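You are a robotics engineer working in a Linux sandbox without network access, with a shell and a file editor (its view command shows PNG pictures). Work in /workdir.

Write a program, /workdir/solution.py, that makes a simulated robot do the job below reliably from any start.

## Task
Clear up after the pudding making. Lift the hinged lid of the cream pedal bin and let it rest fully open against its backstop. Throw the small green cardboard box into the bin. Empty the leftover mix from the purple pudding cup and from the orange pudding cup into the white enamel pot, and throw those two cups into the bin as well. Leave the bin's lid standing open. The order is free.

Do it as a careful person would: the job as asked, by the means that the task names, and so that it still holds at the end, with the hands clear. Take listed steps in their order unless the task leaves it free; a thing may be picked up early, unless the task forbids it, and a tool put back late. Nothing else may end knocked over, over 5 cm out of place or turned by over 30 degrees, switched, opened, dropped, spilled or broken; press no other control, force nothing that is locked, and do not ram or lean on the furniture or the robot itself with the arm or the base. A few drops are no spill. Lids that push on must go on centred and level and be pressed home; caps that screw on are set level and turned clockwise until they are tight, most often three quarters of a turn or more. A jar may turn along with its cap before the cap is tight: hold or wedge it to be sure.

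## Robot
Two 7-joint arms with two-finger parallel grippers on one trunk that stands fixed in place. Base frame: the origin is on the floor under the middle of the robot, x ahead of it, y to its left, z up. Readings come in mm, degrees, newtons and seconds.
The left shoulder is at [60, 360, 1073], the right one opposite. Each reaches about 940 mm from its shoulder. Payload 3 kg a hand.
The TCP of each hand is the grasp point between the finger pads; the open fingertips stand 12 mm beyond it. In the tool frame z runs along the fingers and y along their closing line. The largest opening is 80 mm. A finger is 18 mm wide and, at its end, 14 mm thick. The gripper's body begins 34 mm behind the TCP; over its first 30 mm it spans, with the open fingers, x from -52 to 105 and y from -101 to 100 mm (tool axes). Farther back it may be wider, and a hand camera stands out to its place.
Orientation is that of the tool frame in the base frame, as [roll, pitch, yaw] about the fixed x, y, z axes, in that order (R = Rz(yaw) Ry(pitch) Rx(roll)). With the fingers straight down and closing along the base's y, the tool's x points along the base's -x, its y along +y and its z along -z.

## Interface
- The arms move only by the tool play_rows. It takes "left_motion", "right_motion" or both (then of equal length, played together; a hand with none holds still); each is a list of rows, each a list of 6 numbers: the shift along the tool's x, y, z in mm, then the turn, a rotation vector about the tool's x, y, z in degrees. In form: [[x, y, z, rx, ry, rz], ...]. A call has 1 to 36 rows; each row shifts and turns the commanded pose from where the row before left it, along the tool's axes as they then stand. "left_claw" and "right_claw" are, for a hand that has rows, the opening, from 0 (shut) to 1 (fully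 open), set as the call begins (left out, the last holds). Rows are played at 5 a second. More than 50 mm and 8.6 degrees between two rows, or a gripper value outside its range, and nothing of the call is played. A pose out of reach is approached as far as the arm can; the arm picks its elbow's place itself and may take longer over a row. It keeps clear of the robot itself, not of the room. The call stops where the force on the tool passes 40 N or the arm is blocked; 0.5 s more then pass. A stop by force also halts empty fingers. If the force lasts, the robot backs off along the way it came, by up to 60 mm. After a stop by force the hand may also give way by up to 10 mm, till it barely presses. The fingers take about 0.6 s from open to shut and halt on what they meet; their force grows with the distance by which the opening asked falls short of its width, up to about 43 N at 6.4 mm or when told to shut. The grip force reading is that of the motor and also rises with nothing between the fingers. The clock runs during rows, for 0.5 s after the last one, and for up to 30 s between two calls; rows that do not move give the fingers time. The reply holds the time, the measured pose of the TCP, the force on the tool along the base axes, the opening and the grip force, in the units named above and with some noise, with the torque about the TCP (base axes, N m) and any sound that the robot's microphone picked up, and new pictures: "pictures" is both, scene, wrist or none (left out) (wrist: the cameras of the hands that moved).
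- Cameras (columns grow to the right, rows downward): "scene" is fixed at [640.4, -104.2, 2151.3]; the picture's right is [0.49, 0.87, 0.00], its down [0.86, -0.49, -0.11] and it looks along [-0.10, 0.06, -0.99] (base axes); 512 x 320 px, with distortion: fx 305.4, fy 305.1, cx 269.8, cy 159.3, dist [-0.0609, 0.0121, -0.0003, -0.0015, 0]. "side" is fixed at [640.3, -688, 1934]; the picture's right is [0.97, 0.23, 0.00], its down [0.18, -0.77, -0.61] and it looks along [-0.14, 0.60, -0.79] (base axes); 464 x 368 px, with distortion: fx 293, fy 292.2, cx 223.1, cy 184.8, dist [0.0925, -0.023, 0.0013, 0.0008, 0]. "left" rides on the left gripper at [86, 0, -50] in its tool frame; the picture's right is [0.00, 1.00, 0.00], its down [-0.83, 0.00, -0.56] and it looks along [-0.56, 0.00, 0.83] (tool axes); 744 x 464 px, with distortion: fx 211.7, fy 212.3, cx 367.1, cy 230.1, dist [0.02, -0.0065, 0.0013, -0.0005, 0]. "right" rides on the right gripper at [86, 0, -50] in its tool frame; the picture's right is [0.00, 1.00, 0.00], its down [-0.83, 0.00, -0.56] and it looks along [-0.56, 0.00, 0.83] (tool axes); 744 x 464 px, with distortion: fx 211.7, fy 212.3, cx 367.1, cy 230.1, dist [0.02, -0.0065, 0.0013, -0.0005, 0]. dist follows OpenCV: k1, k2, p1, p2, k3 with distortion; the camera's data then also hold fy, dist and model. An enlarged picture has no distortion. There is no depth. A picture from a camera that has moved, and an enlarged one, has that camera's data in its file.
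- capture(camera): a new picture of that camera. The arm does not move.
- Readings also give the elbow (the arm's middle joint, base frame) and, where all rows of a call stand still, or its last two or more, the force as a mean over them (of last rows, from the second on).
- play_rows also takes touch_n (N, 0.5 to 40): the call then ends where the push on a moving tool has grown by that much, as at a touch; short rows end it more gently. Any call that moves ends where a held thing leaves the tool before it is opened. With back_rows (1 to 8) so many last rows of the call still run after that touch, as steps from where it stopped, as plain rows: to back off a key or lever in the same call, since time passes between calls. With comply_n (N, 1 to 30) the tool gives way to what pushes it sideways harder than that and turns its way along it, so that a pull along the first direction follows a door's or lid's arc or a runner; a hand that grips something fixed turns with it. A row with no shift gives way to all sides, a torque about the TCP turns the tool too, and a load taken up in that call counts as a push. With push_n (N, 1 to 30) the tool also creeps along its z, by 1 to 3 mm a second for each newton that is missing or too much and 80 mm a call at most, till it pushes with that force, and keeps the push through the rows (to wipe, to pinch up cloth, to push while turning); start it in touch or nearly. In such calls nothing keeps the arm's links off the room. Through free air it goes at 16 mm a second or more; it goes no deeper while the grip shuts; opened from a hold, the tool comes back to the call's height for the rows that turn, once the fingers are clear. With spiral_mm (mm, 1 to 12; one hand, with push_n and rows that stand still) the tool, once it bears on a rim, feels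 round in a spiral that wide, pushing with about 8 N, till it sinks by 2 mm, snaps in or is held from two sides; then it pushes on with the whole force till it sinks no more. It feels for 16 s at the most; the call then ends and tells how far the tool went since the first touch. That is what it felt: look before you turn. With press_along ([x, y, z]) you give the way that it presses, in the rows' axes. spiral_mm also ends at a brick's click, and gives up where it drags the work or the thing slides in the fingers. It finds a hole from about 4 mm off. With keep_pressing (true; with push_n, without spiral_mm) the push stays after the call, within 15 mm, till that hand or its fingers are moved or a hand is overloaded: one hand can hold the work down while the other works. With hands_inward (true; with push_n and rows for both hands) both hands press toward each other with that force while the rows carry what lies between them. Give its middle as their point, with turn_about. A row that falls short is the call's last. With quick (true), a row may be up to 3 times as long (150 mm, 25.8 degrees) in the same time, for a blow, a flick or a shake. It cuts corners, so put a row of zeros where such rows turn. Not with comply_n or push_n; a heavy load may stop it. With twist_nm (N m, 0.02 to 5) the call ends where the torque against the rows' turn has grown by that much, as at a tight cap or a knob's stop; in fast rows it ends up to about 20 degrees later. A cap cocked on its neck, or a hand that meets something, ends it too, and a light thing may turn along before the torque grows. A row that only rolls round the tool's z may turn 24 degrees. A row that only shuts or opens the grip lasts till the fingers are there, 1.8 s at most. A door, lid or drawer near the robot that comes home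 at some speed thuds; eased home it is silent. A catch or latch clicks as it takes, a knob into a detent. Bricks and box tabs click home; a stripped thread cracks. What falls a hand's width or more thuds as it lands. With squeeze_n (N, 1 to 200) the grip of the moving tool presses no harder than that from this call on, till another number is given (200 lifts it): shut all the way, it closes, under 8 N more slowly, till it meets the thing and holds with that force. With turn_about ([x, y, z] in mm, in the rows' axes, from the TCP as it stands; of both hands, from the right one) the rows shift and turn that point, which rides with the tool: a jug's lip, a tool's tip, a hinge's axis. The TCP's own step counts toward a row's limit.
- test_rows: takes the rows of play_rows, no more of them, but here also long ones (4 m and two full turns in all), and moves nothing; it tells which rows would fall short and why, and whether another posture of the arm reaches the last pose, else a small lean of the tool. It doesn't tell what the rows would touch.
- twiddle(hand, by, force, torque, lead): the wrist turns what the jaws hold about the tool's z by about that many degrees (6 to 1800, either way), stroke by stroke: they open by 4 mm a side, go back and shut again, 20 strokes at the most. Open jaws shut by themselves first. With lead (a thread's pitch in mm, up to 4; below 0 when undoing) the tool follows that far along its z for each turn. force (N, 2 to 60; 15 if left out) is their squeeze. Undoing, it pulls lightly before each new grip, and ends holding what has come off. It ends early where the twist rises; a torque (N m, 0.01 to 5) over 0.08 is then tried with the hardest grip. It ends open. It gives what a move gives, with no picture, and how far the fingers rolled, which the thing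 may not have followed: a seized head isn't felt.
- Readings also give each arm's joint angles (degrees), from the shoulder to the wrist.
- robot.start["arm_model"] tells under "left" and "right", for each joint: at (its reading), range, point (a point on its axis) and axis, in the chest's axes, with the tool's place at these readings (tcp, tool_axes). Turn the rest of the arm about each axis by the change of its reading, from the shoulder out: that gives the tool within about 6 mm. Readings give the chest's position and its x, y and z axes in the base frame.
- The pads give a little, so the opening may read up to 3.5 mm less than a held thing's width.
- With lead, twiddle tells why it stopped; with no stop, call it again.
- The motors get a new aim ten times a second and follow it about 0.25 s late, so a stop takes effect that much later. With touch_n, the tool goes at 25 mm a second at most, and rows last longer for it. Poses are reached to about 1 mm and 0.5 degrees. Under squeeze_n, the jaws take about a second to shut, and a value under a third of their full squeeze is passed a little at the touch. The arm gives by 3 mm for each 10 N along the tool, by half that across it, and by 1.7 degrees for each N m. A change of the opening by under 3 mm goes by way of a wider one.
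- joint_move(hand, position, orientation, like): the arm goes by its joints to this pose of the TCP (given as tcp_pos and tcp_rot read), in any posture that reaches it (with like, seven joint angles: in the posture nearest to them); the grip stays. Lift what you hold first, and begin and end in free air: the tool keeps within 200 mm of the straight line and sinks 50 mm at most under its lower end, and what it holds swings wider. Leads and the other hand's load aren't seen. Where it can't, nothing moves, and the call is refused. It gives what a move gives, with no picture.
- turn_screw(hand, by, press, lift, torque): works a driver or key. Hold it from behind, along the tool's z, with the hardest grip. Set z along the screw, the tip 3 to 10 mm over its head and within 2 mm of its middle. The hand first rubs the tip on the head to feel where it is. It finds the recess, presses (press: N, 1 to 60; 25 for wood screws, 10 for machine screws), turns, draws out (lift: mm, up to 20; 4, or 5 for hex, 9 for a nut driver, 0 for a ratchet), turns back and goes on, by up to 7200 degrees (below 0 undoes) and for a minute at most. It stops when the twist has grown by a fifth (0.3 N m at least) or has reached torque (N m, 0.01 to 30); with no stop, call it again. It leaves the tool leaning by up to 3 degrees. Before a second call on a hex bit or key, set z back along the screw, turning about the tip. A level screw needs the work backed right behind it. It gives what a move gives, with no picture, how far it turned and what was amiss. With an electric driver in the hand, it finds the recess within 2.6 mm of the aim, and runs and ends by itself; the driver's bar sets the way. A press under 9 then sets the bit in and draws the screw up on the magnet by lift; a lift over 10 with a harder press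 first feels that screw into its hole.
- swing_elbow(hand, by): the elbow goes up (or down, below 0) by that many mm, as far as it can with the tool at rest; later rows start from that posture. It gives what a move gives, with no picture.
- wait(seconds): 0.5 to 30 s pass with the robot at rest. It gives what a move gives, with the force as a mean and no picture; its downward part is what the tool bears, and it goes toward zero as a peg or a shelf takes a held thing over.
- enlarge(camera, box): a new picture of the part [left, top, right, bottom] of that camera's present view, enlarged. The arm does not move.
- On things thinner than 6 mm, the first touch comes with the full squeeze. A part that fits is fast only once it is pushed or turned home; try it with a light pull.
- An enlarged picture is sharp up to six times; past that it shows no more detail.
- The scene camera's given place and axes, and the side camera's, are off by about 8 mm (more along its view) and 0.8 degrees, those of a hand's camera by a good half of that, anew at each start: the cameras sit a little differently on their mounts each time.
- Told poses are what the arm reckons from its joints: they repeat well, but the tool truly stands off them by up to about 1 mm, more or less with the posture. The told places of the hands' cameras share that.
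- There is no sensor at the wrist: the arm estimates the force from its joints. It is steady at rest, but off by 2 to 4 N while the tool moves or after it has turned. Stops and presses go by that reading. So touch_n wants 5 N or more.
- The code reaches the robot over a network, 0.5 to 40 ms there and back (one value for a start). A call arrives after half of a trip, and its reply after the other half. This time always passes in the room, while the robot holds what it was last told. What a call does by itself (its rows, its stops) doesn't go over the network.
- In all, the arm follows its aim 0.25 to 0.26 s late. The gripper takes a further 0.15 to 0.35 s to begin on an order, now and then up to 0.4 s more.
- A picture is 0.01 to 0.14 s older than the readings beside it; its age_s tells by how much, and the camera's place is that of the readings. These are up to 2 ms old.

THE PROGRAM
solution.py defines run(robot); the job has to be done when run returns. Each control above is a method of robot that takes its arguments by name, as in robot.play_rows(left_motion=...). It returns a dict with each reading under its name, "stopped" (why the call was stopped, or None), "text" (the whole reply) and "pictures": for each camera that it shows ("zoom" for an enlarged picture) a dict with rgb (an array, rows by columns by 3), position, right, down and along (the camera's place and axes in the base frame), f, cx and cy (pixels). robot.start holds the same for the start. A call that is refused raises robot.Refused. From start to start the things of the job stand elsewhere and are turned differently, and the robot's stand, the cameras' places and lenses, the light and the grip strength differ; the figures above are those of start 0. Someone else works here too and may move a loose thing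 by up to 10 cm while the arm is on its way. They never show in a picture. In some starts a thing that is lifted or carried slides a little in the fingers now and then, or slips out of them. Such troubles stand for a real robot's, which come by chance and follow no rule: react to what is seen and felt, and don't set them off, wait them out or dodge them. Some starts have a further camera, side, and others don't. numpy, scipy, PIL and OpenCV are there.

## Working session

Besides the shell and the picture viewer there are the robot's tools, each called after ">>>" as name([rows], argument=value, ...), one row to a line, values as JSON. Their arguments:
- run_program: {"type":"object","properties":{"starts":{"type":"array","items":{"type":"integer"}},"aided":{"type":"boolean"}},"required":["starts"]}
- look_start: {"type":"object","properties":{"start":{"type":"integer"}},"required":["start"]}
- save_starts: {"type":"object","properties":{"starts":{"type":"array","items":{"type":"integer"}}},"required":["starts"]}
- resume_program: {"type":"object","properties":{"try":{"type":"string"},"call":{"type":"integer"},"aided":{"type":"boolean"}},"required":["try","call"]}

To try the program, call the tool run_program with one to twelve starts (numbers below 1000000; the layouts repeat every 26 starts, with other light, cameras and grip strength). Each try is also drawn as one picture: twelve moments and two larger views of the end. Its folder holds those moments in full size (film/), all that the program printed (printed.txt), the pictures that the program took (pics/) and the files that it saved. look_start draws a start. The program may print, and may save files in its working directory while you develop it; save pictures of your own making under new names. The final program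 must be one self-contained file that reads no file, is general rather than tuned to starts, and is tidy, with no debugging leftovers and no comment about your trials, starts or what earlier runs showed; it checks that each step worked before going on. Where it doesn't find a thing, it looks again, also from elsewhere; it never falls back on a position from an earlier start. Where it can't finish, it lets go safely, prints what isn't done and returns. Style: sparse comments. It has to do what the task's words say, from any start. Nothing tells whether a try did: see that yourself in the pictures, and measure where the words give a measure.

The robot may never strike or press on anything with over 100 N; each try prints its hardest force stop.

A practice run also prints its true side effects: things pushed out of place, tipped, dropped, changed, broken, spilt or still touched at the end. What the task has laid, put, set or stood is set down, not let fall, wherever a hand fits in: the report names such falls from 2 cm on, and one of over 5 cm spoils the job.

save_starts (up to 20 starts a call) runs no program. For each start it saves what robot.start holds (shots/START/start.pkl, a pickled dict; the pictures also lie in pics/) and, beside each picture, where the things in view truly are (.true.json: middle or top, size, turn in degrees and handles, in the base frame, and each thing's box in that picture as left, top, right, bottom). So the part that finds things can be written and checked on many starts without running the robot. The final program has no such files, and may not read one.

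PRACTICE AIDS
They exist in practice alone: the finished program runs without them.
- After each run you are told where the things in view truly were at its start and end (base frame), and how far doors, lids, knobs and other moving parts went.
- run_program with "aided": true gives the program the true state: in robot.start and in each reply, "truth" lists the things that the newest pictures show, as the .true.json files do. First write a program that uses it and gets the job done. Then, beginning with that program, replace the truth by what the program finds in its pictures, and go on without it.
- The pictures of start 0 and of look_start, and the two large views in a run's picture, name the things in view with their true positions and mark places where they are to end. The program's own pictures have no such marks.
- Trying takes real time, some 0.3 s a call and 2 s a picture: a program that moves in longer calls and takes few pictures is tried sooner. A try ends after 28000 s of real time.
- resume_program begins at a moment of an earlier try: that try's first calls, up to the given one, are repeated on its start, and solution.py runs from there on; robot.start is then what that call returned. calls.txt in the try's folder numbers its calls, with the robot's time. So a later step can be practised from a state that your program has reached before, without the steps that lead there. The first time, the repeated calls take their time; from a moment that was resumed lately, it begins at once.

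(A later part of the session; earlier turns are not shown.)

```bash
cd /workdir && grep . runs/011_start1001/printed.txt; grep -h -E "TROUBLE|approach| F |lid|tipping|bare" runs/011_start100[023]/printed.txt
```

```text
solution.py:503: RuntimeWarning: Mean of empty slice
  lid = np.nanmean(brightness(view, stand(spots, circle(105, 365, 6, -30, 30))), 1, keepdims=True)
22 pot [ 738.1 -149.4    0. ] 0.81
25 tab [609.2 208.5 127.9] 0.65
34 approach [610.2 205.  127.9] 0.54
47 F [-4.4  3.1 -0.6]
49 lid 94.50 0.57
60 pot [ 738.1 -149.4    0. ] 0.83
60 locate green box [ 559.5 -145.    73.5] 0.67 0.72
60 locate purple cup [ 521. -382.    0.] 0.93 0.94
60 locate orange cup [505.5 -56.    0. ] 0.75 0.94
65 check green box [-0.5 -1.   1.5] 0.82
66 check green box [ 1.  -0.5 -3. ] 0.83
69 check green box [-1.  0.  0.] 0.83
75 gap 52.50
84 mouth [ 4. -1.  0.] 0.60 52.50
  ! 86.9 59 throw/grip/follow play_rows None ['heard: thud']
94 pot [ 738.8 -150.6    0. ] 0.83
94 locate purple cup [ 521. -382.    0.] 0.93 0.93
94 locate orange cup [505.5 -55.5   0. ] 0.84 0.93
101 check orange cup [-0.5  0.   0. ] 0.94
102 check orange cup [0.5 0.  0. ] 0.93
106 check orange cup [-0.5  0.   0. ] 0.92
112 gap 64.10
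118 over pot [-1.5  3.   0. ] 0.49 63.80
122 tipping [0.5 0.  0. ]
139 bare 0.53 0.79 63.20
146 mouth [-2.5 -3.   0. ] 0.57 63.20
  ! 149.3 91 throw/grip/follow play_rows None ['heard: thud']
160 pot [ 737.5 -149.4    0. ] 0.81
160 locate purple cup [ 521.  -381.5    0. ] 0.93 0.94
163 check purple cup [-0.5 -1.   0. ] 0.93
165 check purple cup [0. 0. 0.] 0.93
168 check purple cup [0. 0. 0.] 0.90
174 gap 64.70
183 over pot [0. 1. 0.] 0.55 64.70
187 tipping [ 0.5 -0.5  0. ]
205 bare 0.53 0.71 64.40
212 mouth [-2.5 -3.   0. ] 0.58 62.90
  ! 214.7 122 throw/grip/follow play_rows None ['heard: thud']
  lid = np.nanmean(brightness(view, stand(spots, circle(105, 365, 6, -30, 30))), 1, keepdims=True)
33 approach [633.2 187.8 177.8] 0.52
47 F [-0.3 -2.1 -0.8]
49 lid 94.25 0.47
123 tipping [ 0. -4.  0.]
142 bare 0.65 0.93 64.40
187 tipping [-0.5 -5.   0. ]
206 bare 0.66 0.98 63.80
  lid = np.nanmean(brightness(view, stand(spots, circle(105, 365, 6, -30, 30))), 1, keepdims=True)
36 approach [ 583.2  156.5 -109.1] 0.28
50 F [-2.3 -0.3  0.2]
52 lid 93.25 0.47
124 tipping [-0.5  1.5  0. ]
143 bare 0.56 0.87 63.60
188 tipping [ 0. -3.  0.]
206 bare 0.56 0.95 63.60
  lid = np.nanmean(brightness(view, stand(spots, circle(105, 365, 6, -30, 30))), 1, keepdims=True)
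36 approach [ 571.   122.5 -107.6] 0.40
49 F [-3.6 -2.3  0. ]
51 lid 93.75 0.59
123 tipping [ 1. -2.  0.]
142 bare 0.60 0.93 63.40
189 tipping [-2.5 -1.   0. ]
208 bare 0.63 1.00 63.40
```

>>> run_program(starts=[35,43,45,47,48,50,51,52,123457,500003,777777,91234])

```text
start 35: the program ran to its end; ended at 296 s after 125 calls; force stops 0; side effects: none; picture: runs/012_start35/film.png
truly, at the start (base frame, mm): pedal bin lid middle [586.0, 221.0, 1123.0], turned to -0.0 degrees (shut 0.0, open 94.0); empty agar box middle [595.0, -46.0, 797.0], turned -89.0 degrees; pedal bin middle [587.0, 221.0, 932.0], turned -91.0 degrees; purple pudding cup middle [448.0, -209.0, 783.0], turned -84.0 degrees; enamel pot middle [805.0, -140.0, 806.0], turned -85.0 degrees; orange pudding cup middle [425.0, -5.0, 783.0], turned 163.0 degrees
truly, at the end (base frame, mm): pedal bin lid middle [735.0, 219.0, 1234.0], turned to 94.0 degrees (shut 0.0, open 94.0); empty agar box middle [544.0, 169.0, 799.0], turned 26.0 degrees; pedal bin middle [587.0, 222.0, 932.0], turned -91.0 degrees; purple pudding cup middle [619.0, 292.0, 807.0], turned -66.0 degrees; enamel pot middle [805.0, -140.0, 806.0], turned -85.0 degrees; orange pudding cup middle [638.0, 228.0, 816.0], turned 133.0 degrees
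truly, parts that move: pedal bin lid turns from 0 (shut) to 94 (open) degrees: -0 at the start, -0 to 94 on the way, 94 at the end; pedal turns from 0 (shut) to 6 (open) degrees: -0 at the start, -0 to -0 on the way, -0 at the end; agar box flap turns from 0 (shut) to 150 (open) degrees: -0 at the start, -0 to 32.1 on the way, 30.6 at the end; gas knob turns from 0 (shut) to 170 (open) degrees: 0 at the start, 0 to 0 on the way, 0 at the end; agar box flap turns from 0 (shut) to 150 (open) degrees: -0 at the start, -0 to -0 on the way, -0 at the end; agar box flap turns from 0 (shut) to 150 (open) degrees: -0 at the start, -0 to -0 on the way, -0 at the end; agar box flap turns from 0 (shut) to 150 (open) degrees: -0 at the start, -0 to -0 on the way, -0 at the end; cartridge cover turns from 0 (shut) to 120 (open) degrees: -0 at the start, -0 to -0 on the way, -0 at the end

start 43: the program did not end by itself; ended at 208 s after 109 calls; force stops 0; side effects: pudding cup2 is still touched; picture: runs/012_start43/film.png
truly, at the start (base frame, mm): pedal bin lid middle [629.0, 100.0, 1123.0], turned to -0.0 degrees (shut 0.0, open 94.0); empty agar box middle [552.0, -177.0, 797.0], turned -72.0 degrees; pedal bin middle [630.0, 100.0, 932.0], turned -90.0 degrees; purple pudding cup middle [495.0, -494.0, 783.0], turned -114.0 degrees; enamel pot middle [807.0, -297.0, 806.0], turned 87.0 degrees; orange pudding cup middle [376.0, -65.0, 783.0], turned -29.0 degrees
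truly, at the end (base frame, mm): pedal bin lid middle [778.0, 100.0, 1234.0], turned to 94.0 degrees (shut 0.0, open 94.0); empty agar box middle [577.0, 40.0, 799.0], turned 45.0 degrees; pedal bin middle [630.0, 100.0, 932.0], turned -90.0 degrees; purple pudding cup middle [620.0, 175.0, 816.0], turned 4.0 degrees; enamel pot middle [807.0, -297.0, 806.0], turned 87.0 degrees; orange pudding cup middle [376.0, -65.0, 908.0], turned -29.0 degrees; pedal middle [480.0, 100.0, 799.0], turned to -0.0 degrees (shut 0.0, open 6.0); agar box flap middle [547.0, 71.0, 801.0], turned to 18.6 degrees (shut 0.0, open 150.0)
truly, parts that move: pedal bin lid turns from 0 (shut) to 94 (open) degrees: -0 at the start, -0 to 94 on the way, 94 at the end; pedal turns from 0 (shut) to 6 (open) degrees: -0 at the start, -0 to -0 on the way, -0 at the end; gas knob turns from 0 (shut) to 170 (open) degrees: 0 at the start, 0 to 0 on the way, 0 at the end; agar box flap turns from 0 (shut) to 150 (open) degrees: -0 at the start, -0 to 24.9 on the way, 18.6 at the end; cartridge cover turns from 0 (shut) to 120 (open) degrees: -0 at the start, -0 to -0 on the way, -0 at the end; agar box flap turns from 0 (shut) to 150 (open) degrees: -0 at the start, -0 to -0 on the way, -0 at the end; agar box flap turns from 0 (shut) to 150 (open) degrees: 24.9 at the start, 24.9 to 24.9 on the way, 24.9 at the end
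solution.py:503: RuntimeWarning: Mean of empty slice
  lid = np.nanmean(brightness(view, stand(spots, circle(105, 365, 6, -30, 30))), 1, keepdims=True)
24 pot [ 808.1 -273.1    0. ] 0.82
26 tab [ 629.8  100.8 -180.4] 0.71
34 approach [ 629.2  100.2 -180.4] 0.56
48 F [-5.8  0.7 -2.8]
50 lid 94.00 0.59
59 pot [ 809.4 -273.1    0. ] 0.83
59 locate green box [ 554. -175.  -72.] 0.85 0.91
59 locate purple cup [ 496.5 -492.5    0. ] 0.76 0.81
59 locate orange cup [377.  -63.5   0. ] 0.94 0.94
66 check green box [-2.5 -1.5  0. ] 0.75
68 check green box [-0.5  1.5  0. ] 0.69
70 check green box [0.  1.5 1.5] 0.61
77 gap 28.60
85 mouth [ 0.5 -2.   0. ] 0.68 28.60
  ! 88.4 58 throw/grip/follow play_rows None ['heard: thud']
99 pot [ 808.8 -273.1    0. ] 0.83
99 locate purple cup [ 496.5 -493.     0. ] 0.76 0.82
99 locate orange cup [377.  -63.5   0. ] 0.94 0.93
104 check purple cup [0. 0. 0.] 0.92
105 check purple cup [ 0.  -0.5  0. ] 0.93
109 check purple cup [0.  0.5 0. ] 0.91
114 gap 64.80
123 over pot [ 1.5 -1.5  0. ] 0.56 64.60
127 tipping [-5.   0.5  0. ]
146 bare 0.57 0.92 64.60
152 mouth [ 1.  -1.5  0. ] 0.55 64.60
  ! 155.7 90 throw/grip/follow play_rows None ['heard: thud']
166 pot [ 808.8 -272.5    0. ] 0.81
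166 locate orange cup [377.  -63.5   0. ] 0.93 0.94
170 check orange cup [-1.  -1.5  0. ] 0.95
171 check orange cup [0.  0.5 0. ] 0.94
175 check orange cup [0. 0. 0.] 0.92
180 gap 63.70

start 45: the program ran to its end; ended at 304 s after 127 calls; force stops 0; side effects: none; picture: runs/012_start45/film.png
truly, at the start (base frame, mm): pedal bin lid middle [610.0, 182.0, 1123.0], turned to -0.0 degrees (shut 0.0, open 94.0); empty agar box middle [610.0, -106.0, 797.0], turned 26.0 degrees; pedal bin middle [610.0, 183.0, 932.0], turned -26.0 degrees; purple pudding cup middle [497.0, -244.0, 783.0], turned 154.0 degrees; enamel pot middle [790.0, -170.0, 806.0], turned 80.0 degrees; orange pudding cup middle [372.0, -171.0, 783.0], turned 122.0 degrees
truly, at the end (base frame, mm): pedal bin lid middle [675.0, 316.0, 1234.0], turned to 94.0 degrees (shut 0.0, open 94.0); empty agar box middle [557.0, 196.0, 799.0], turned -110.0 degrees; pedal bin middle [610.0, 183.0, 932.0], turned -26.0 degrees; purple pudding cup middle [668.0, 136.0, 807.0], turned 8.0 degrees; enamel pot middle [790.0, -170.0, 806.0], turned 80.0 degrees; orange pudding cup middle [561.0, 129.0, 807.0], turned 147.0 degrees
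truly, parts that move: pedal bin lid turns from 0 (shut) to 94 (open) degrees: -0 at the start, -0 to 94 on the way, 94 at the end; agar box flap turns from 0 (shut) to 150 (open) degrees: -0 at the start, -0 to 88.9 on the way, 88.9 at the end; pedal turns from 0 (shut) to 6 (open) degrees: -0 at the start, -0 to -0 on the way, -0 at the end; agar box flap turns from 0 (shut) to 150 (open) degrees: -0 at the start, -0 to -0 on the way, -0 at the end; agar box flap turns from 0 (shut) to 150 (open) degrees: -0 at the start, -0 to -0 on the way, -0 at the end; agar box flap turns from 0 (shut) to 150 (open) degrees: -0 at the start, -0 to -0 on the way, -0 at the end; agar box flap turns from 0 (shut) to 150 (open) degrees: -0 at the start, -0 to -0 on the way, -0 at the end; gas knob turns from 0 (shut) to 170 (open) degrees: 0 at the start, 0 to 0 on the way, 0 at the end

start 47: the program ran to its end; ended at 310 s after 125 calls; force stops 0; side effects: none; picture: runs/012_start47/film.png
truly, at the start (base frame, mm): pedal bin lid middle [564.0, 141.0, 1123.0], turned to -0.0 degrees (shut 0.0, open 94.0); empty agar box middle [610.0, -169.0, 797.0], turned -84.0 degrees; pedal bin middle [565.0, 141.0, 932.0], turned -72.0 degrees; purple pudding cup middle [516.0, -276.0, 783.0], turned -164.0 degrees; enamel pot middle [780.0, -176.0, 806.0], turned -90.0 degrees; orange pudding cup middle [454.0, -114.0, 783.0], turned 61.0 degrees
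truly, at the end (base frame, mm): pedal bin lid middle [706.0, 188.0, 1234.0], turned to 94.0 degrees (shut 0.0, open 94.0); empty agar box middle [535.0, 136.0, 799.0], turned 75.0 degrees; pedal bin middle [565.0, 141.0, 932.0], turned -72.0 degrees; purple pudding cup middle [617.0, 121.0, 816.0], turned 63.0 degrees; enamel pot middle [780.0, -176.0, 806.0], turned -90.0 degrees; orange pudding cup middle [515.0, 139.0, 845.0], turned 165.0 degrees
truly, parts that move: pedal bin lid turns from 0 (shut) to 94 (open) degrees: -0 at the start, -0 to 94 on the way, 94 at the end; pedal turns from 0 (shut) to 6 (open) degrees: -0 at the start, -0 to -0 on the way, -0 at the end; gas knob turns from 0 (shut) to 170 (open) degrees: 0 at the start, 0 to 0 on the way, 0 at the end; agar box flap turns from 0 (shut) to 150 (open) degrees: -0 at the start, -0 to 2.8 on the way, 2.8 at the end; agar box flap turns from 0 (shut) to 150 (open) degrees: -0 at the start, -0 to -0 on the way, -0 at the end; agar box flap turns from 0 (shut) to 150 (open) degrees: -0 at the start, -0 to -0 on the way, -0 at the end; agar box flap turns from 0 (shut) to 150 (open) degrees: -0 at the start, -0 to -0 on the way, -0 at the end; agar box flap turns from 0 (shut) to 150 (open) degrees: -0 at the start, -0 to -0 on the way, -0 at the end

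start 48: the simulator could not run this start; take another

start 50: the simulator could not run this start; take another

start 51: the program ran to its end; ended at 303 s after 127 calls; force stops 0; side effects: none; picture: runs/012_start51/film.png
truly, at the start (base frame, mm): pedal bin lid middle [634.0, 180.0, 1123.0], turned to -0.0 degrees (shut 0.0, open 94.0); empty agar box middle [638.0, -103.0, 797.0], turned 167.0 degrees; pedal bin middle [635.0, 180.0, 932.0], turned -73.0 degrees; purple pudding cup middle [485.0, -343.0, 783.0], turned 64.0 degrees; enamel pot middle [795.0, -153.0, 806.0], turned 92.0 degrees; orange pudding cup middle [542.0, -63.0, 783.0], turned 161.0 degrees
truly, at the end (base frame, mm): pedal bin lid middle [777.0, 223.0, 1234.0], turned to 94.0 degrees (shut 0.0, open 94.0); empty agar box middle [674.0, 240.0, 812.0], turned 25.0 degrees; pedal bin middle [635.0, 180.0, 932.0], turned -73.0 degrees; purple pudding cup middle [694.0, 164.0, 815.0], turned -83.0 degrees; enamel pot middle [795.0, -153.0, 806.0], turned 92.0 degrees; orange pudding cup middle [560.0, 181.0, 816.0], turned -57.0 degrees
truly, parts that move: pedal bin lid turns from 0 (shut) to 94 (open) degrees: -0 at the start, -0 to 94 on the way, 94 at the end; pedal turns from 0 (shut) to 6 (open) degrees: -0 at the start, -0 to -0 on the way, -0 at the end; agar box flap turns from 0 (shut) to 150 (open) degrees: -0 at the start, -0 to 6.2 on the way, 5.2 at the end; agar box flap turns from 0 (shut) to 150 (open) degrees: -0 at the start, -0 to -0 on the way, -0 at the end; agar box flap turns from 0 (shut) to 150 (open) degrees: -0 at the start, -0 to -0 on the way, -0 at the end; agar box flap turns from 0 (shut) to 150 (open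) degrees: -0 at the start, -0 to -0 on the way, -0 at the end; gas knob turns from 0 (shut) to 170 (open) degrees: 0 at the start, 0 to 0 on the way, 0 at the end; cartridge cover turns from 0 (shut) to 120 (open) degrees: -0 at the start, -0 to -0 on the way, -0 at the end

start 52: the program ran to its end; ended at 298 s after 124 calls; force stops 0; side effects: none; picture: runs/012_start52/film.png
truly, at the start (base frame, mm): pedal bin lid middle [625.0, 166.0, 1123.0], turned to -0.0 degrees (shut 0.0, open 94.0); empty agar box middle [634.0, -64.0, 797.0], turned -65.0 degrees; pedal bin middle [626.0, 167.0, 932.0], turned -56.0 degrees; purple pudding cup middle [494.0, -436.0, 783.0], turned 91.0 degrees; enamel pot middle [806.0, -232.0, 806.0], turned -94.0 degrees; orange pudding cup middle [469.0, -226.0, 783.0], turned 19.0 degrees
truly, at the end (base frame, mm): pedal bin lid middle [749.0, 249.0, 1234.0], turned to 94.0 degrees (shut 0.0, open 94.0); empty agar box middle [577.0, 107.0, 799.0], turned 57.0 degrees; pedal bin middle [626.0, 167.0, 932.0], turned -56.0 degrees; purple pudding cup middle [679.0, 230.0, 816.0], turned -55.0 degrees; enamel pot middle [806.0, -232.0, 806.0], turned -94.0 degrees; orange pudding cup middle [570.0, 187.0, 807.0], turned -150.0 degrees
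truly, parts that move: pedal bin lid turns from 0 (shut) to 94 (open) degrees: -0 at the start, -0 to 94 on the way, 94 at the end; pedal turns from 0 (shut) to 6 (open) degrees: -0 at the start, -0 to -0 on the way, -0 at the end; agar box flap turns from 0 (shut) to 150 (open) degrees: -0 at the start, -0 to 6.1 on the way, 4 at the end; agar box flap turns from 0 (shut) to 150 (open) degrees: -0 at the start, -0 to -0 on the way, -0 at the end; agar box flap turns from 0 (shut) to 150 (open) degrees: -0 at the start, -0 to -0 on the way, -0 at the end; agar box flap turns from 0 (shut) to 150 (open) degrees: -0 at the start, -0 to -0 on the way, -0 at the end; agar box flap turns from 0 (shut) to 150 (open) degrees: -0 at the start, -0 to -0 on the way, -0 at the end; cartridge cover turns from 0 (shut) to 120 (open) degrees: -0 at the start, -0 to -0 on the way, -0 at the end

start 123457: the program ran to its end; ended at 287 s after 125 calls; force stops 0; side effects: none; picture: runs/012_start123457/film.png
truly, at the start (base frame, mm): pedal bin lid middle [586.0, 221.0, 1123.0], turned to -0.0 degrees (shut 0.0, open 94.0); empty agar box middle [595.0, -46.0, 797.0], turned -89.0 degrees; pedal bin middle [587.0, 221.0, 932.0], turned -91.0 degrees; purple pudding cup middle [448.0, -209.0, 783.0], turned -84.0 degrees; enamel pot middle [805.0, -140.0, 806.0], turned -85.0 degrees; orange pudding cup middle [425.0, -5.0, 783.0], turned 163.0 degrees
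truly, at the end (base frame, mm): pedal bin lid middle [735.0, 219.0, 1234.0], turned to 94.0 degrees (shut 0.0, open 94.0); empty agar box middle [530.0, 168.0, 799.0], turned 36.0 degrees; pedal bin middle [587.0, 221.0, 932.0], turned -91.0 degrees; purple pudding cup middle [582.0, 230.0, 816.0], turned 66.0 degrees; enamel pot middle [805.0, -140.0, 806.0], turned -85.0 degrees; orange pudding cup middle [628.0, 164.0, 807.0], turned -117.0 degrees
truly, parts that move: pedal bin lid turns from 0 (shut) to 94 (open) degrees: -0 at the start, -0 to 94 on the way, 94 at the end; pedal turns from 0 (shut) to 6 (open) degrees: -0 at the start, -0 to -0 on the way, -0 at the end; agar box flap turns from 0 (shut) to 150 (open) degrees: -0 at the start, -0 to 31.4 on the way, 29.7 at the end; gas knob turns from 0 (shut) to 170 (open) degrees: 0 at the start, 0 to 0 on the way, 0 at the end; agar box flap turns from 0 (shut) to 150 (open) degrees: -0 at the start, -0 to -0 on the way, -0 at the end; agar box flap turns from 0 (shut) to 150 (open) degrees: -0 at the start, -0 to -0 on the way, -0 at the end; agar box flap turns from 0 (shut) to 150 (open) degrees: -0 at the start, -0 to -0 on the way, -0 at the end; agar box flap turns from 0 (shut) to 150 (open) degrees: -0 at the start, -0 to -0 on the way, -0 at the end

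start 500003: the program ran to its end; ended at 293 s after 126 calls; force stops 0; side effects: none; picture: runs/012_start500003/film.png
truly, at the start (base frame, mm): pedal bin lid middle [570.0, 176.0, 1123.0], turned to -0.0 degrees (shut 0.0, open 94.0); empty agar box middle [603.0, -275.0, 797.0], turned -31.0 degrees; pedal bin middle [570.0, 177.0, 932.0], turned -7.0 degrees; purple pudding cup middle [494.0, -264.0, 783.0], turned 100.0 degrees; enamel pot middle [835.0, -175.0, 806.0], turned 94.0 degrees; orange pudding cup middle [507.0, -112.0, 783.0], turned 79.0 degrees
truly, at the end (base frame, mm): pedal bin lid middle [587.0, 324.0, 1234.0], turned to 94.0 degrees (shut 0.0, open 94.0); empty agar box middle [627.0, 221.0, 812.0], turned -86.0 degrees; pedal bin middle [570.0, 177.0, 932.0], turned -7.0 degrees; purple pudding cup middle [572.0, 101.0, 807.0], turned -57.0 degrees; enamel pot middle [835.0, -175.0, 806.0], turned 94.0 degrees; orange pudding cup middle [529.0, 239.0, 807.0], turned 69.0 degrees
truly, parts that move: pedal bin lid turns from 0 (shut) to 94 (open) degrees: -0 at the start, -0 to 94 on the way, 94 at the end; agar box flap turns from 0 (shut) to 150 (open) degrees: -0 at the start, -0 to 9 on the way, 0.5 at the end; pedal turns from 0 (shut) to 6 (open) degrees: -0 at the start, -0 to -0 on the way, -0 at the end; gas knob turns from 0 (shut) to 170 (open) degrees: 0 at the start, 0 to 0 on the way, 0 at the end; cartridge cover turns from 0 (shut) to 120 (open) degrees: -0 at the start, -0 to -0 on the way, -0 at the end

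start 777777: the simulator could not run this start; take another

start 91234: the program ran to its end; ended at 304 s after 125 calls; force stops 0; side effects: none; picture: runs/012_start91234/film.png
truly, at the start (base frame, mm): pedal bin lid middle [625.0, 166.0, 1123.0], turned to -0.0 degrees (shut 0.0, open 94.0); empty agar box middle [634.0, -64.0, 797.0], turned -65.0 degrees; pedal bin middle [626.0, 167.0, 932.0], turned -56.0 degrees; purple pudding cup middle [494.0, -436.0, 783.0], turned 91.0 degrees; enamel pot middle [806.0, -232.0, 806.0], turned -94.0 degrees; orange pudding cup middle [469.0, -226.0, 783.0], turned 19.0 degrees
truly, at the end (base frame, mm): pedal bin lid middle [750.0, 249.0, 1234.0], turned to 94.0 degrees (shut 0.0, open 94.0); empty agar box middle [585.0, 126.0, 799.0], turned 42.0 degrees; pedal bin middle [626.0, 168.0, 932.0], turned -57.0 degrees; purple pudding cup middle [706.0, 167.0, 816.0], turned -96.0 degrees; enamel pot middle [806.0, -232.0, 806.0], turned -94.0 degrees; orange pudding cup middle [639.0, 174.0, 807.0], turned -168.0 degrees
truly, parts that move: pedal bin lid turns from 0 (shut) to 94 (open) degrees: -0 at the start, -0 to 94 on the way, 94 at the end; pedal turns from 0 (shut) to 6 (open) degrees: -0 at the start, -0 to -0 on the way, -0 at the end; agar box flap turns from 0 (shut) to 150 (open) degrees: -0 at the start, -0 to 30 on the way, 28.5 at the end; agar box flap turns from 0 (shut) to 150 (open) degrees: -0 at the start, -0 to -0 on the way, -0 at the end; agar box flap turns from 0 (shut) to 150 (open) degrees: -0 at the start, -0 to -0 on the way, -0 at the end; agar box flap turns from 0 (shut) to 150 (open) degrees: -0 at the start, -0 to -0 on the way, -0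 at the end; agar box flap turns from 0 (shut) to 150 (open) degrees: -0 at the start, -0 to -0 on the way, -0 at the end; cartridge cover turns from 0 (shut) to 120 (open) degrees: -0 at the start, -0 to -0 on the way, -0 at the end
```

```bash
cd /workdir; ls; ls runs | tail -30; wc -l src/*.py dev/spy.py; free -m; nproc
```

```text
dev
pics
runs
shots
solution.py
src
start0
009_start1
009_start4
010_start10
010_start11
010_start16
010_start18
010_start2
010_start20
010_start23
010_start3
010_start5
010_start6
010_start7
010_start8
011_start1000
011_start1001
011_start1002
011_start1003
012_start123457
012_start35
012_start43
012_start45
012_start47
012_start48
012_start50
012_start500003
012_start51
012_start52
012_start777777
012_start91234
   86 src/a_head.py
  141 src/b_plan.py
   83 src/c_paths.py
  123 src/c_view.py
  144 src/c_wfind.py
  112 src/d_hand.py
   28 src/e_place.py
  119 src/f_job.py
  166 src/g_act.py
   32 dev/spy.py
 1034 total
               total        used        free      shared  buff/cache   available
Mem:            3984         360        3575          13         270        3624
Swap:              0           0           0
2
```

```bash
cd /workdir; cat src/a_head.py src/b_plan.py src/c_paths.py
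```

```text
"""Open the pedal bin, empty both pudding cups into the pot, and bin the cups and the box.

Lengths are in mm in the base frame; a pose is a 4 x 4 matrix.
"""
from collections import namedtuple
from functools import cache, partial
from itertools import combinations, product

import cv2
import numpy as np
from scipy.optimize import least_squares, minimize
from scipy.spatial.transform import Rotation

TABLE_Z = 760.0
CUP_RADIUS, CUP_FOOT_RADIUS, CUP_HEIGHT = 39.0, 26.0, 47.0
POT_RADIUS, POT_RIM_Z = 105.0, TABLE_Z + 92
BIN_RADIUS, HINGE_Z = 125.0, TABLE_Z + 349
TAB_REACH, TAB_HALF_WIDTH = 269.0, 36.0
LID_OPEN = 94.0

X, Y, Z = np.eye(3)


class Trouble(Exception):
    """A step did not go as it should."""


# Geometry

def unit(v):
    v = np.asarray(v, float)
    return v / np.linalg.norm(v, axis=-1, keepdims=True)


def shift(x=0.0, y=0.0, z=0.0):
    pose = np.eye(4)
    pose[:3, 3] = x, y, z
    return pose


def turn(axis, degrees):
    x, y, z = axis
    k = np.array([[0, -z, y], [z, 0, -x], [-y, x, 0]])
    a = np.radians(degrees)
    pose = np.eye(4)
    pose[:3, :3] += np.sin(a) * k + (1 - np.cos(a)) * k @ k
    return pose


def apply(pose, points):
    return np.asarray(points, float) @ pose[:3, :3].T + pose[:3, 3]


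def bearing(v):
    return np.degrees(np.arctan2(v[1], v[0]))


def wrap(degrees):
    return (degrees + 180) % 360 - 180


def difference(a, b):
    """The shift and the rotation vector, in a's axes, that lead from pose a to pose b."""
    step = np.linalg.solve(a, b)
    return step[:3, 3], Rotation.from_matrix(step[:3, :3]).as_rotvec(degrees=True)


def between(a, b, count):
    """So many evenly spaced poses after a, the last being b."""
    offset, rotation = difference(a, b)
    angle = np.linalg.norm(rotation)
    axis = rotation / angle if angle > 1e-9 else Z
    return [a @ shift(*offset * t) @ turn(axis, angle * t) for t in np.arange(1, count + 1) / count]


def refine(start, path, mm, degrees):
    """The path with poses put in so that no step is longer than given."""
    poses = []
    for a, b in zip([start, *path], path):
        offset, rotation = difference(a, b)
        count = max(np.linalg.norm(offset) / mm, np.linalg.norm(rotation) / degrees, 1)
        poses += between(a, b, int(np.ceil(count - 1e-6)))
    return poses


FINGERS_DOWN = turn(X, 180)


# Planning

# Spheres (x, y, z, radius in the tool frame) that cover the hand behind the fingers.
HAND_SPHERES = np.array(
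    [(0, y, z, r) for y in (-82, -41, 0, 41, 82) for z, r in ((-55, 23), (-82, 28))]
    + [(-36, 0, -57, 21), (95, 0, -60, 18), (60, 0, -75, 14), (0, 62, -122, 36), (0, -62, -122, 36),
       (0, 0, -130, 47), (0, 0, -190, 47), (0, 0, -245, 47)], float)


class Cylinder:
    """An obstacle round the z axis of a pose; with a bore, a tube."""

    def __init__(self, pose, radius, low, high, bore=-np.inf):
        self.inverse, self.radius, self.bore = np.linalg.inv(pose), radius, bore
        self.middle, self.half = (low + high) / 2, (high - low) / 2

    def distance(self, points):
        p = apply(self.inverse, points)
        radius = np.hypot(p[..., 0], p[..., 1])
        out = np.maximum(radius - self.radius, self.bore - radius)
        over = np.abs(p[..., 2] - self.middle) - self.half
        return np.hypot(np.maximum(out, 0), np.maximum(over, 0)) + np.minimum(np.maximum(out, over), 0)


def post(xy, radius, height, bore=-np.inf):
    return Cylinder(shift(xy[0], xy[1], TABLE_Z), radius, -100, height, bore)


class Clutter:
    """The crowded back of the table, beside and behind the pot."""

    def __init__(self, pot):
        self.pot = pot

    def distance(self, points):
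        x, y, z = np.moveaxis(points - (*self.pot, TABLE_Z), -1, 0)
        beside = np.max([z - 140, -45 - x, 180 - np.hypot(x, y)], 0)
        return np.minimum(beside, np.maximum(z - 260, 180 - x))


class Kinematics:
    """One arm's model. Joint angles are in radians, a posture to a row."""

    def __init__(self, start, side):
        model = start["arm_model"][side]
        chest, axes = np.array(start["chest position"]), np.array(start["chest axes"])
        self.at = np.radians(model["at"])
        self.low, self.high = np.radians(model["range"]).T
        self.points = np.array(model["point"]) @ axes + chest
        self.axes = unit(np.array(model["axis"]) @ axes)
        self.tcp = np.array(model["tcp"]) @ axes + chest
        self.tool = (np.array(model["tool_axes"]) @ axes).T
        self.cross = np.array([np.cross(np.eye(3), a) for a in self.axes])
        self.shoulder = self.points[0]
        self.seeds = np.radians([(swing, 15, -swing, 110, twist, 70, roll - twist / 2)
                                 for swing in (-50, 0, 50) for twist in (-90, 0, 90) for roll in (-110, 30)])

    def forward(self, q):
        rotation, offset = np.tile(np.eye(3), (len(q), 1, 1)), np.zeros((len(q), 3))
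        points, axes = [], []
        for j, k in enumerate(self.cross):
            points.append(rotation @ self.points[j] + offset)
            axes.append(rotation @ self.axes[j])
            a = (q[:, j] - self.at[j])[:, None, None]
            rotation = rotation @ (np.eye(3) + np.sin(a) * k + (1 - np.cos(a)) * (k @ k))
            offset = points[j] - rotation @ self.points[j]
        return rotation @ self.tcp + offset, rotation @ self.tool, np.stack(points, 1), np.stack(axes, 1)

    def approach(self, q, poses, rounds, stride=0.15, centring=0.0):
        """Least-motion steps toward the poses, as the arm makes them. Also gives the error left."""
        q, misses, busy = q.copy(), np.zeros(len(q)), np.arange(len(q))
        for _ in range(rounds):
            now = q[busy]
            tcp, tool, points, axes = self.forward(now)
            rotation = Rotation.from_matrix(poses[busy, :3, :3] @ tool.transpose(0, 2, 1)).as_rotvec()
            error = np.hstack([(poses[busy, :3, 3] - tcp) / 1000, 0.3 * rotation])
            columns = np.concatenate([np.cross(axes, tcp[:, None] - points) / 1000, 0.3 * axes], 2)
            jacobian = columns.transpose(0, 2, 1)
            drift = centring * (np.clip(now, self.low + 0.7, self.high - 0.7) - now)[..., None]
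            step = (drift + columns @ np.linalg.solve(jacobian @ columns + 2e-5 * np.eye(6),
                                                      error[..., None] - jacobian @ drift))[..., 0]
            step *= np.minimum(1, stride / (np.abs(step).max(1, keepdims=True) + 1e-9))
            q[busy] = np.clip(now + step, self.low, self.high)
            misses[busy] = 1000 * np.linalg.norm(error, axis=1)
            busy = busy[misses[busy] > 2]
            if not len(busy):
                break
        return q, misses

    def clearance(self, q, obstacles, extra=()):
        """The least distance of the arm from the table and the obstacles; extra spheres ride on the tool."""
        tcp, tool, points, axes = self.forward(q)
        spheres = np.vstack([*extra, HAND_SPHERES])
        hand = tcp[:, None] + spheres[:, :3] @ tool.transpose(0, 2, 1)
        elbow, wrist, bulge = points[:, 3], points[:, 4], 72 * axes[:, 5]
        back = axes[:, 4] * np.sign(np.sum(axes[:, 4] * (elbow - wrist), 1, keepdims=True))
        links = [(wrist, 56), (wrist + bulge, 56), (wrist + bulge + 90 * back, 48),
                 (wrist + bulge / 2 + 180 * back, 62), (wrist + 270 * back, 62), (elbow, 90), (points[:, 2], 70)]
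        centres = np.concatenate([hand, np.stack([c for c, _ in links], 1)], 1)
        radii = np.concatenate([spheres[:, 3], [r for _, r in links]])
        gaps = centres[..., 2] - TABLE_Z
        gaps[:, :len(extra)] = np.inf
        gaps[:, len(spheres) - 2:] -= 60
        for obstacle in obstacles:
            gaps = np.minimum(gaps, obstacle.distance(centres))
        return (gaps - radii).min(1)

    def rate(self, paths, obstacles, extra=(), start=None):
        """Follow each path from several postures, or from the given one.

        Gives the path number, the cost and the first and last posture of each try that gets through.
        """
        paths = np.asarray(paths)
        seeds = self.seeds if start is None else start[None]
        index = np.repeat(np.arange(len(paths)), len(seeds))
        q = np.tile(seeds, (len(paths), 1))
        if start is None:
            firsts, which = np.unique(paths[:, 0].round(3), axis=0, return_inverse=True)
            targets = np.repeat(firsts, len(seeds), 0)
            found, _ = self.approach(np.tile(seeds, (len(firsts), 1)), targets, 18, 0.6, 0.3)
            q = found.reshape(len(firsts), len(seeds), 7)[which.ravel()].reshape(-1, 7)
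        first, risk, travel = None, np.zeros((len(q), 5)), np.zeros(len(q))
        for k in range(paths.shape[1]):
            before = q
            q, error = self.approach(q, paths[index, k], 9)
            first = q if first is None else first
            stride = np.degrees(np.abs(q - before).max(1))
            margin = np.degrees(np.minimum(q - self.low, self.high - q).min(1))
            bend = np.degrees(q[:, 3]) - 27
            gap = self.clearance(q, obstacles, extra)
            travel += stride
            risk = np.maximum(risk, np.column_stack([
                30 / np.maximum(gap, 1), 8 / np.maximum(margin, 1), 10 / np.maximum(bend, 1),
                (stride / 35) ** 2, np.abs(q[:, 1]) - 1.1]))
            keep = (error <= 2) & (margin > 3) & (bend > 5) & (gap > 4) & (stride < 50)
            index, q, first, risk, travel = (a[keep] for a in (index, q, first, risk, travel))
            if not len(q):
                break
        return index, risk.sum(1) + travel / 600, first, q


# Paths

TAB_OPENING = 32.0
BIN_BERTH = 300.0
# The tool's pose in the frame of a cup's rim: the pads hold the wall under the flange, and the
# hand leans away from the pouring lip, which lies on x.
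CUP_GRIP = shift(-4, 0, -18) @ turn(Y, -28) @ FINGERS_DOWN
OPEN_FINGERS = np.array([(0, y, z, 11) for y in (-48, 48) for z in (1, -22)], float)
HELD_CUP = np.array([(*apply(np.linalg.inv(CUP_GRIP), (0, 0, -20)), 42)])
POUR_TILTS = (0, 9, 18, 27, 36, 48, 60, 72, 84, 96, 106)


def lid_frame(bin_pose, angle):
    """Origin on the hinge, x toward the tab, z out of the lid's top."""
    return bin_pose @ shift(-BIN_RADIUS, 0, HINGE_Z - TABLE_Z) @ turn(Y, -angle)


def lid_path(bin_pose, start, end, first_slant, last_slant, skew, flip):
    """Slide one fingertip under the tab, swing the lid up on it, and draw the hand back."""
    def hold(angle, back=0.0, under=0.0):
        slant = np.interp(angle, [0, first_slant - last_slant + 10], [first_slant, last_slant])
        tip = shift(TAB_REACH - 12 + 0.12 * abs(skew), 0, -under) @ turn(Z, skew) @ turn(Y, -slant)
        return lid_frame(bin_pose, angle) @ tip @ shift(12 + back, 0, TAB_OPENING / 2) @ turn(Y, -90) @ turn(Z, flip)

    swing = [hold(angle) for angle in np.linspace(start, end, 13)]
    return [hold(start, 70, 10), hold(start, 0, 10), *swing, hold(end, 45), shift(z=35) @ hold(end, 70)]


def cup_pick_path(xy, heading):
    """Come down beside the cup's middle and slide the pads in under its flange, then lift."""
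    rim = shift(*xy, TABLE_Z + CUP_HEIGHT) @ turn(Z, heading)
    return [rim @ shift(x, 0, z) @ CUP_GRIP for x, z in ((-26, 190), (-26, 70), (-26, 0), (0, 0), (0, 125))]


def pour_path(spot, lip, first_bearing, last_bearing):
    """Tip the cup about a point of its lip, held over the spot, with the fingers along these bearings."""
    path = []
    for tilt in POUR_TILTS:
        height = np.interp(tilt, [0, 36, 60, 85, 110], [85, 42, 36, 48, 66])
        tool = turn(Y, tilt) @ shift(-CUP_RADIUS) @ turn(Z, lip) @ CUP_GRIP
        heading = np.interp(tilt, [0, 80], [first_bearing, last_bearing]) - bearing(tool[:, 2])
        path.append(shift(*spot, POT_RIM_Z + height) @ turn(Z, heading) @ shift(-12) @ tool)
    return path


def top_pick_path(point, heading, lean):
    """Grip at a point from above, closing across heading, then lift."""
    grip = shift(*point) @ turn(Z, heading) @ turn(Y, -lean) @ FINGERS_DOWN
    ready = shift(z=45) @ grip @ shift(z=-30)
    return [shift(z=110) @ ready, ready, grip @ shift(z=-30), grip, shift(z=125) @ grip]


def skirt(start, path, bin_xy):
    """The path bent outward, by degrees, where it passes close to the bin."""
    bent, berth = [], np.linalg.norm(start[:2, 3] - bin_xy)
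    for pose in path:
        away, berth = pose[:2, 3] - bin_xy, min(berth + 30, BIN_BERTH)
        bent.append(shift(*unit(away) * max(berth - np.linalg.norm(away), 0)) @ pose)
    return bent


def carry_path(start, end, bin_xy):
    return [*skirt(start, between(start, end, 8)[:-1], bin_xy), end]


def throw_path(start, beside, drop, bin_xy):
    """Rise to a place beside the bin, move over it and lower the hand to its mouth."""
    over = shift(z=65) @ drop
    path = between(start, over, 12)
    stations = np.array([start[:3, 3], (*beside, over[2, 3]), over[:3, 3]])
    for k, pose in enumerate(path, 1):
        pose[:3, 3] = [np.interp(k, [0, 8, 12], column) for column in stations.T]
    return [start, *skirt(start, path[:8], bin_xy), *path[8:], drop]


def camera_poses(camera, target, offset):
    """Tool poses that put the hand's camera at target + offset, with the target clear of the fingers."""
    slope = np.degrees(np.arccos(unit(offset)[2]))
    sight = shift(*(target + offset)) @ turn(Z, bearing(offset)) @ turn(Y, slope) @ FINGERS_DOWN
    return [sight @ turn(Z, roll) @ turn(Y, pitch) @ shift(*-camera[:3, 3])
            for roll in range(0, 360, 45) for pitch in (12, 30)]
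```

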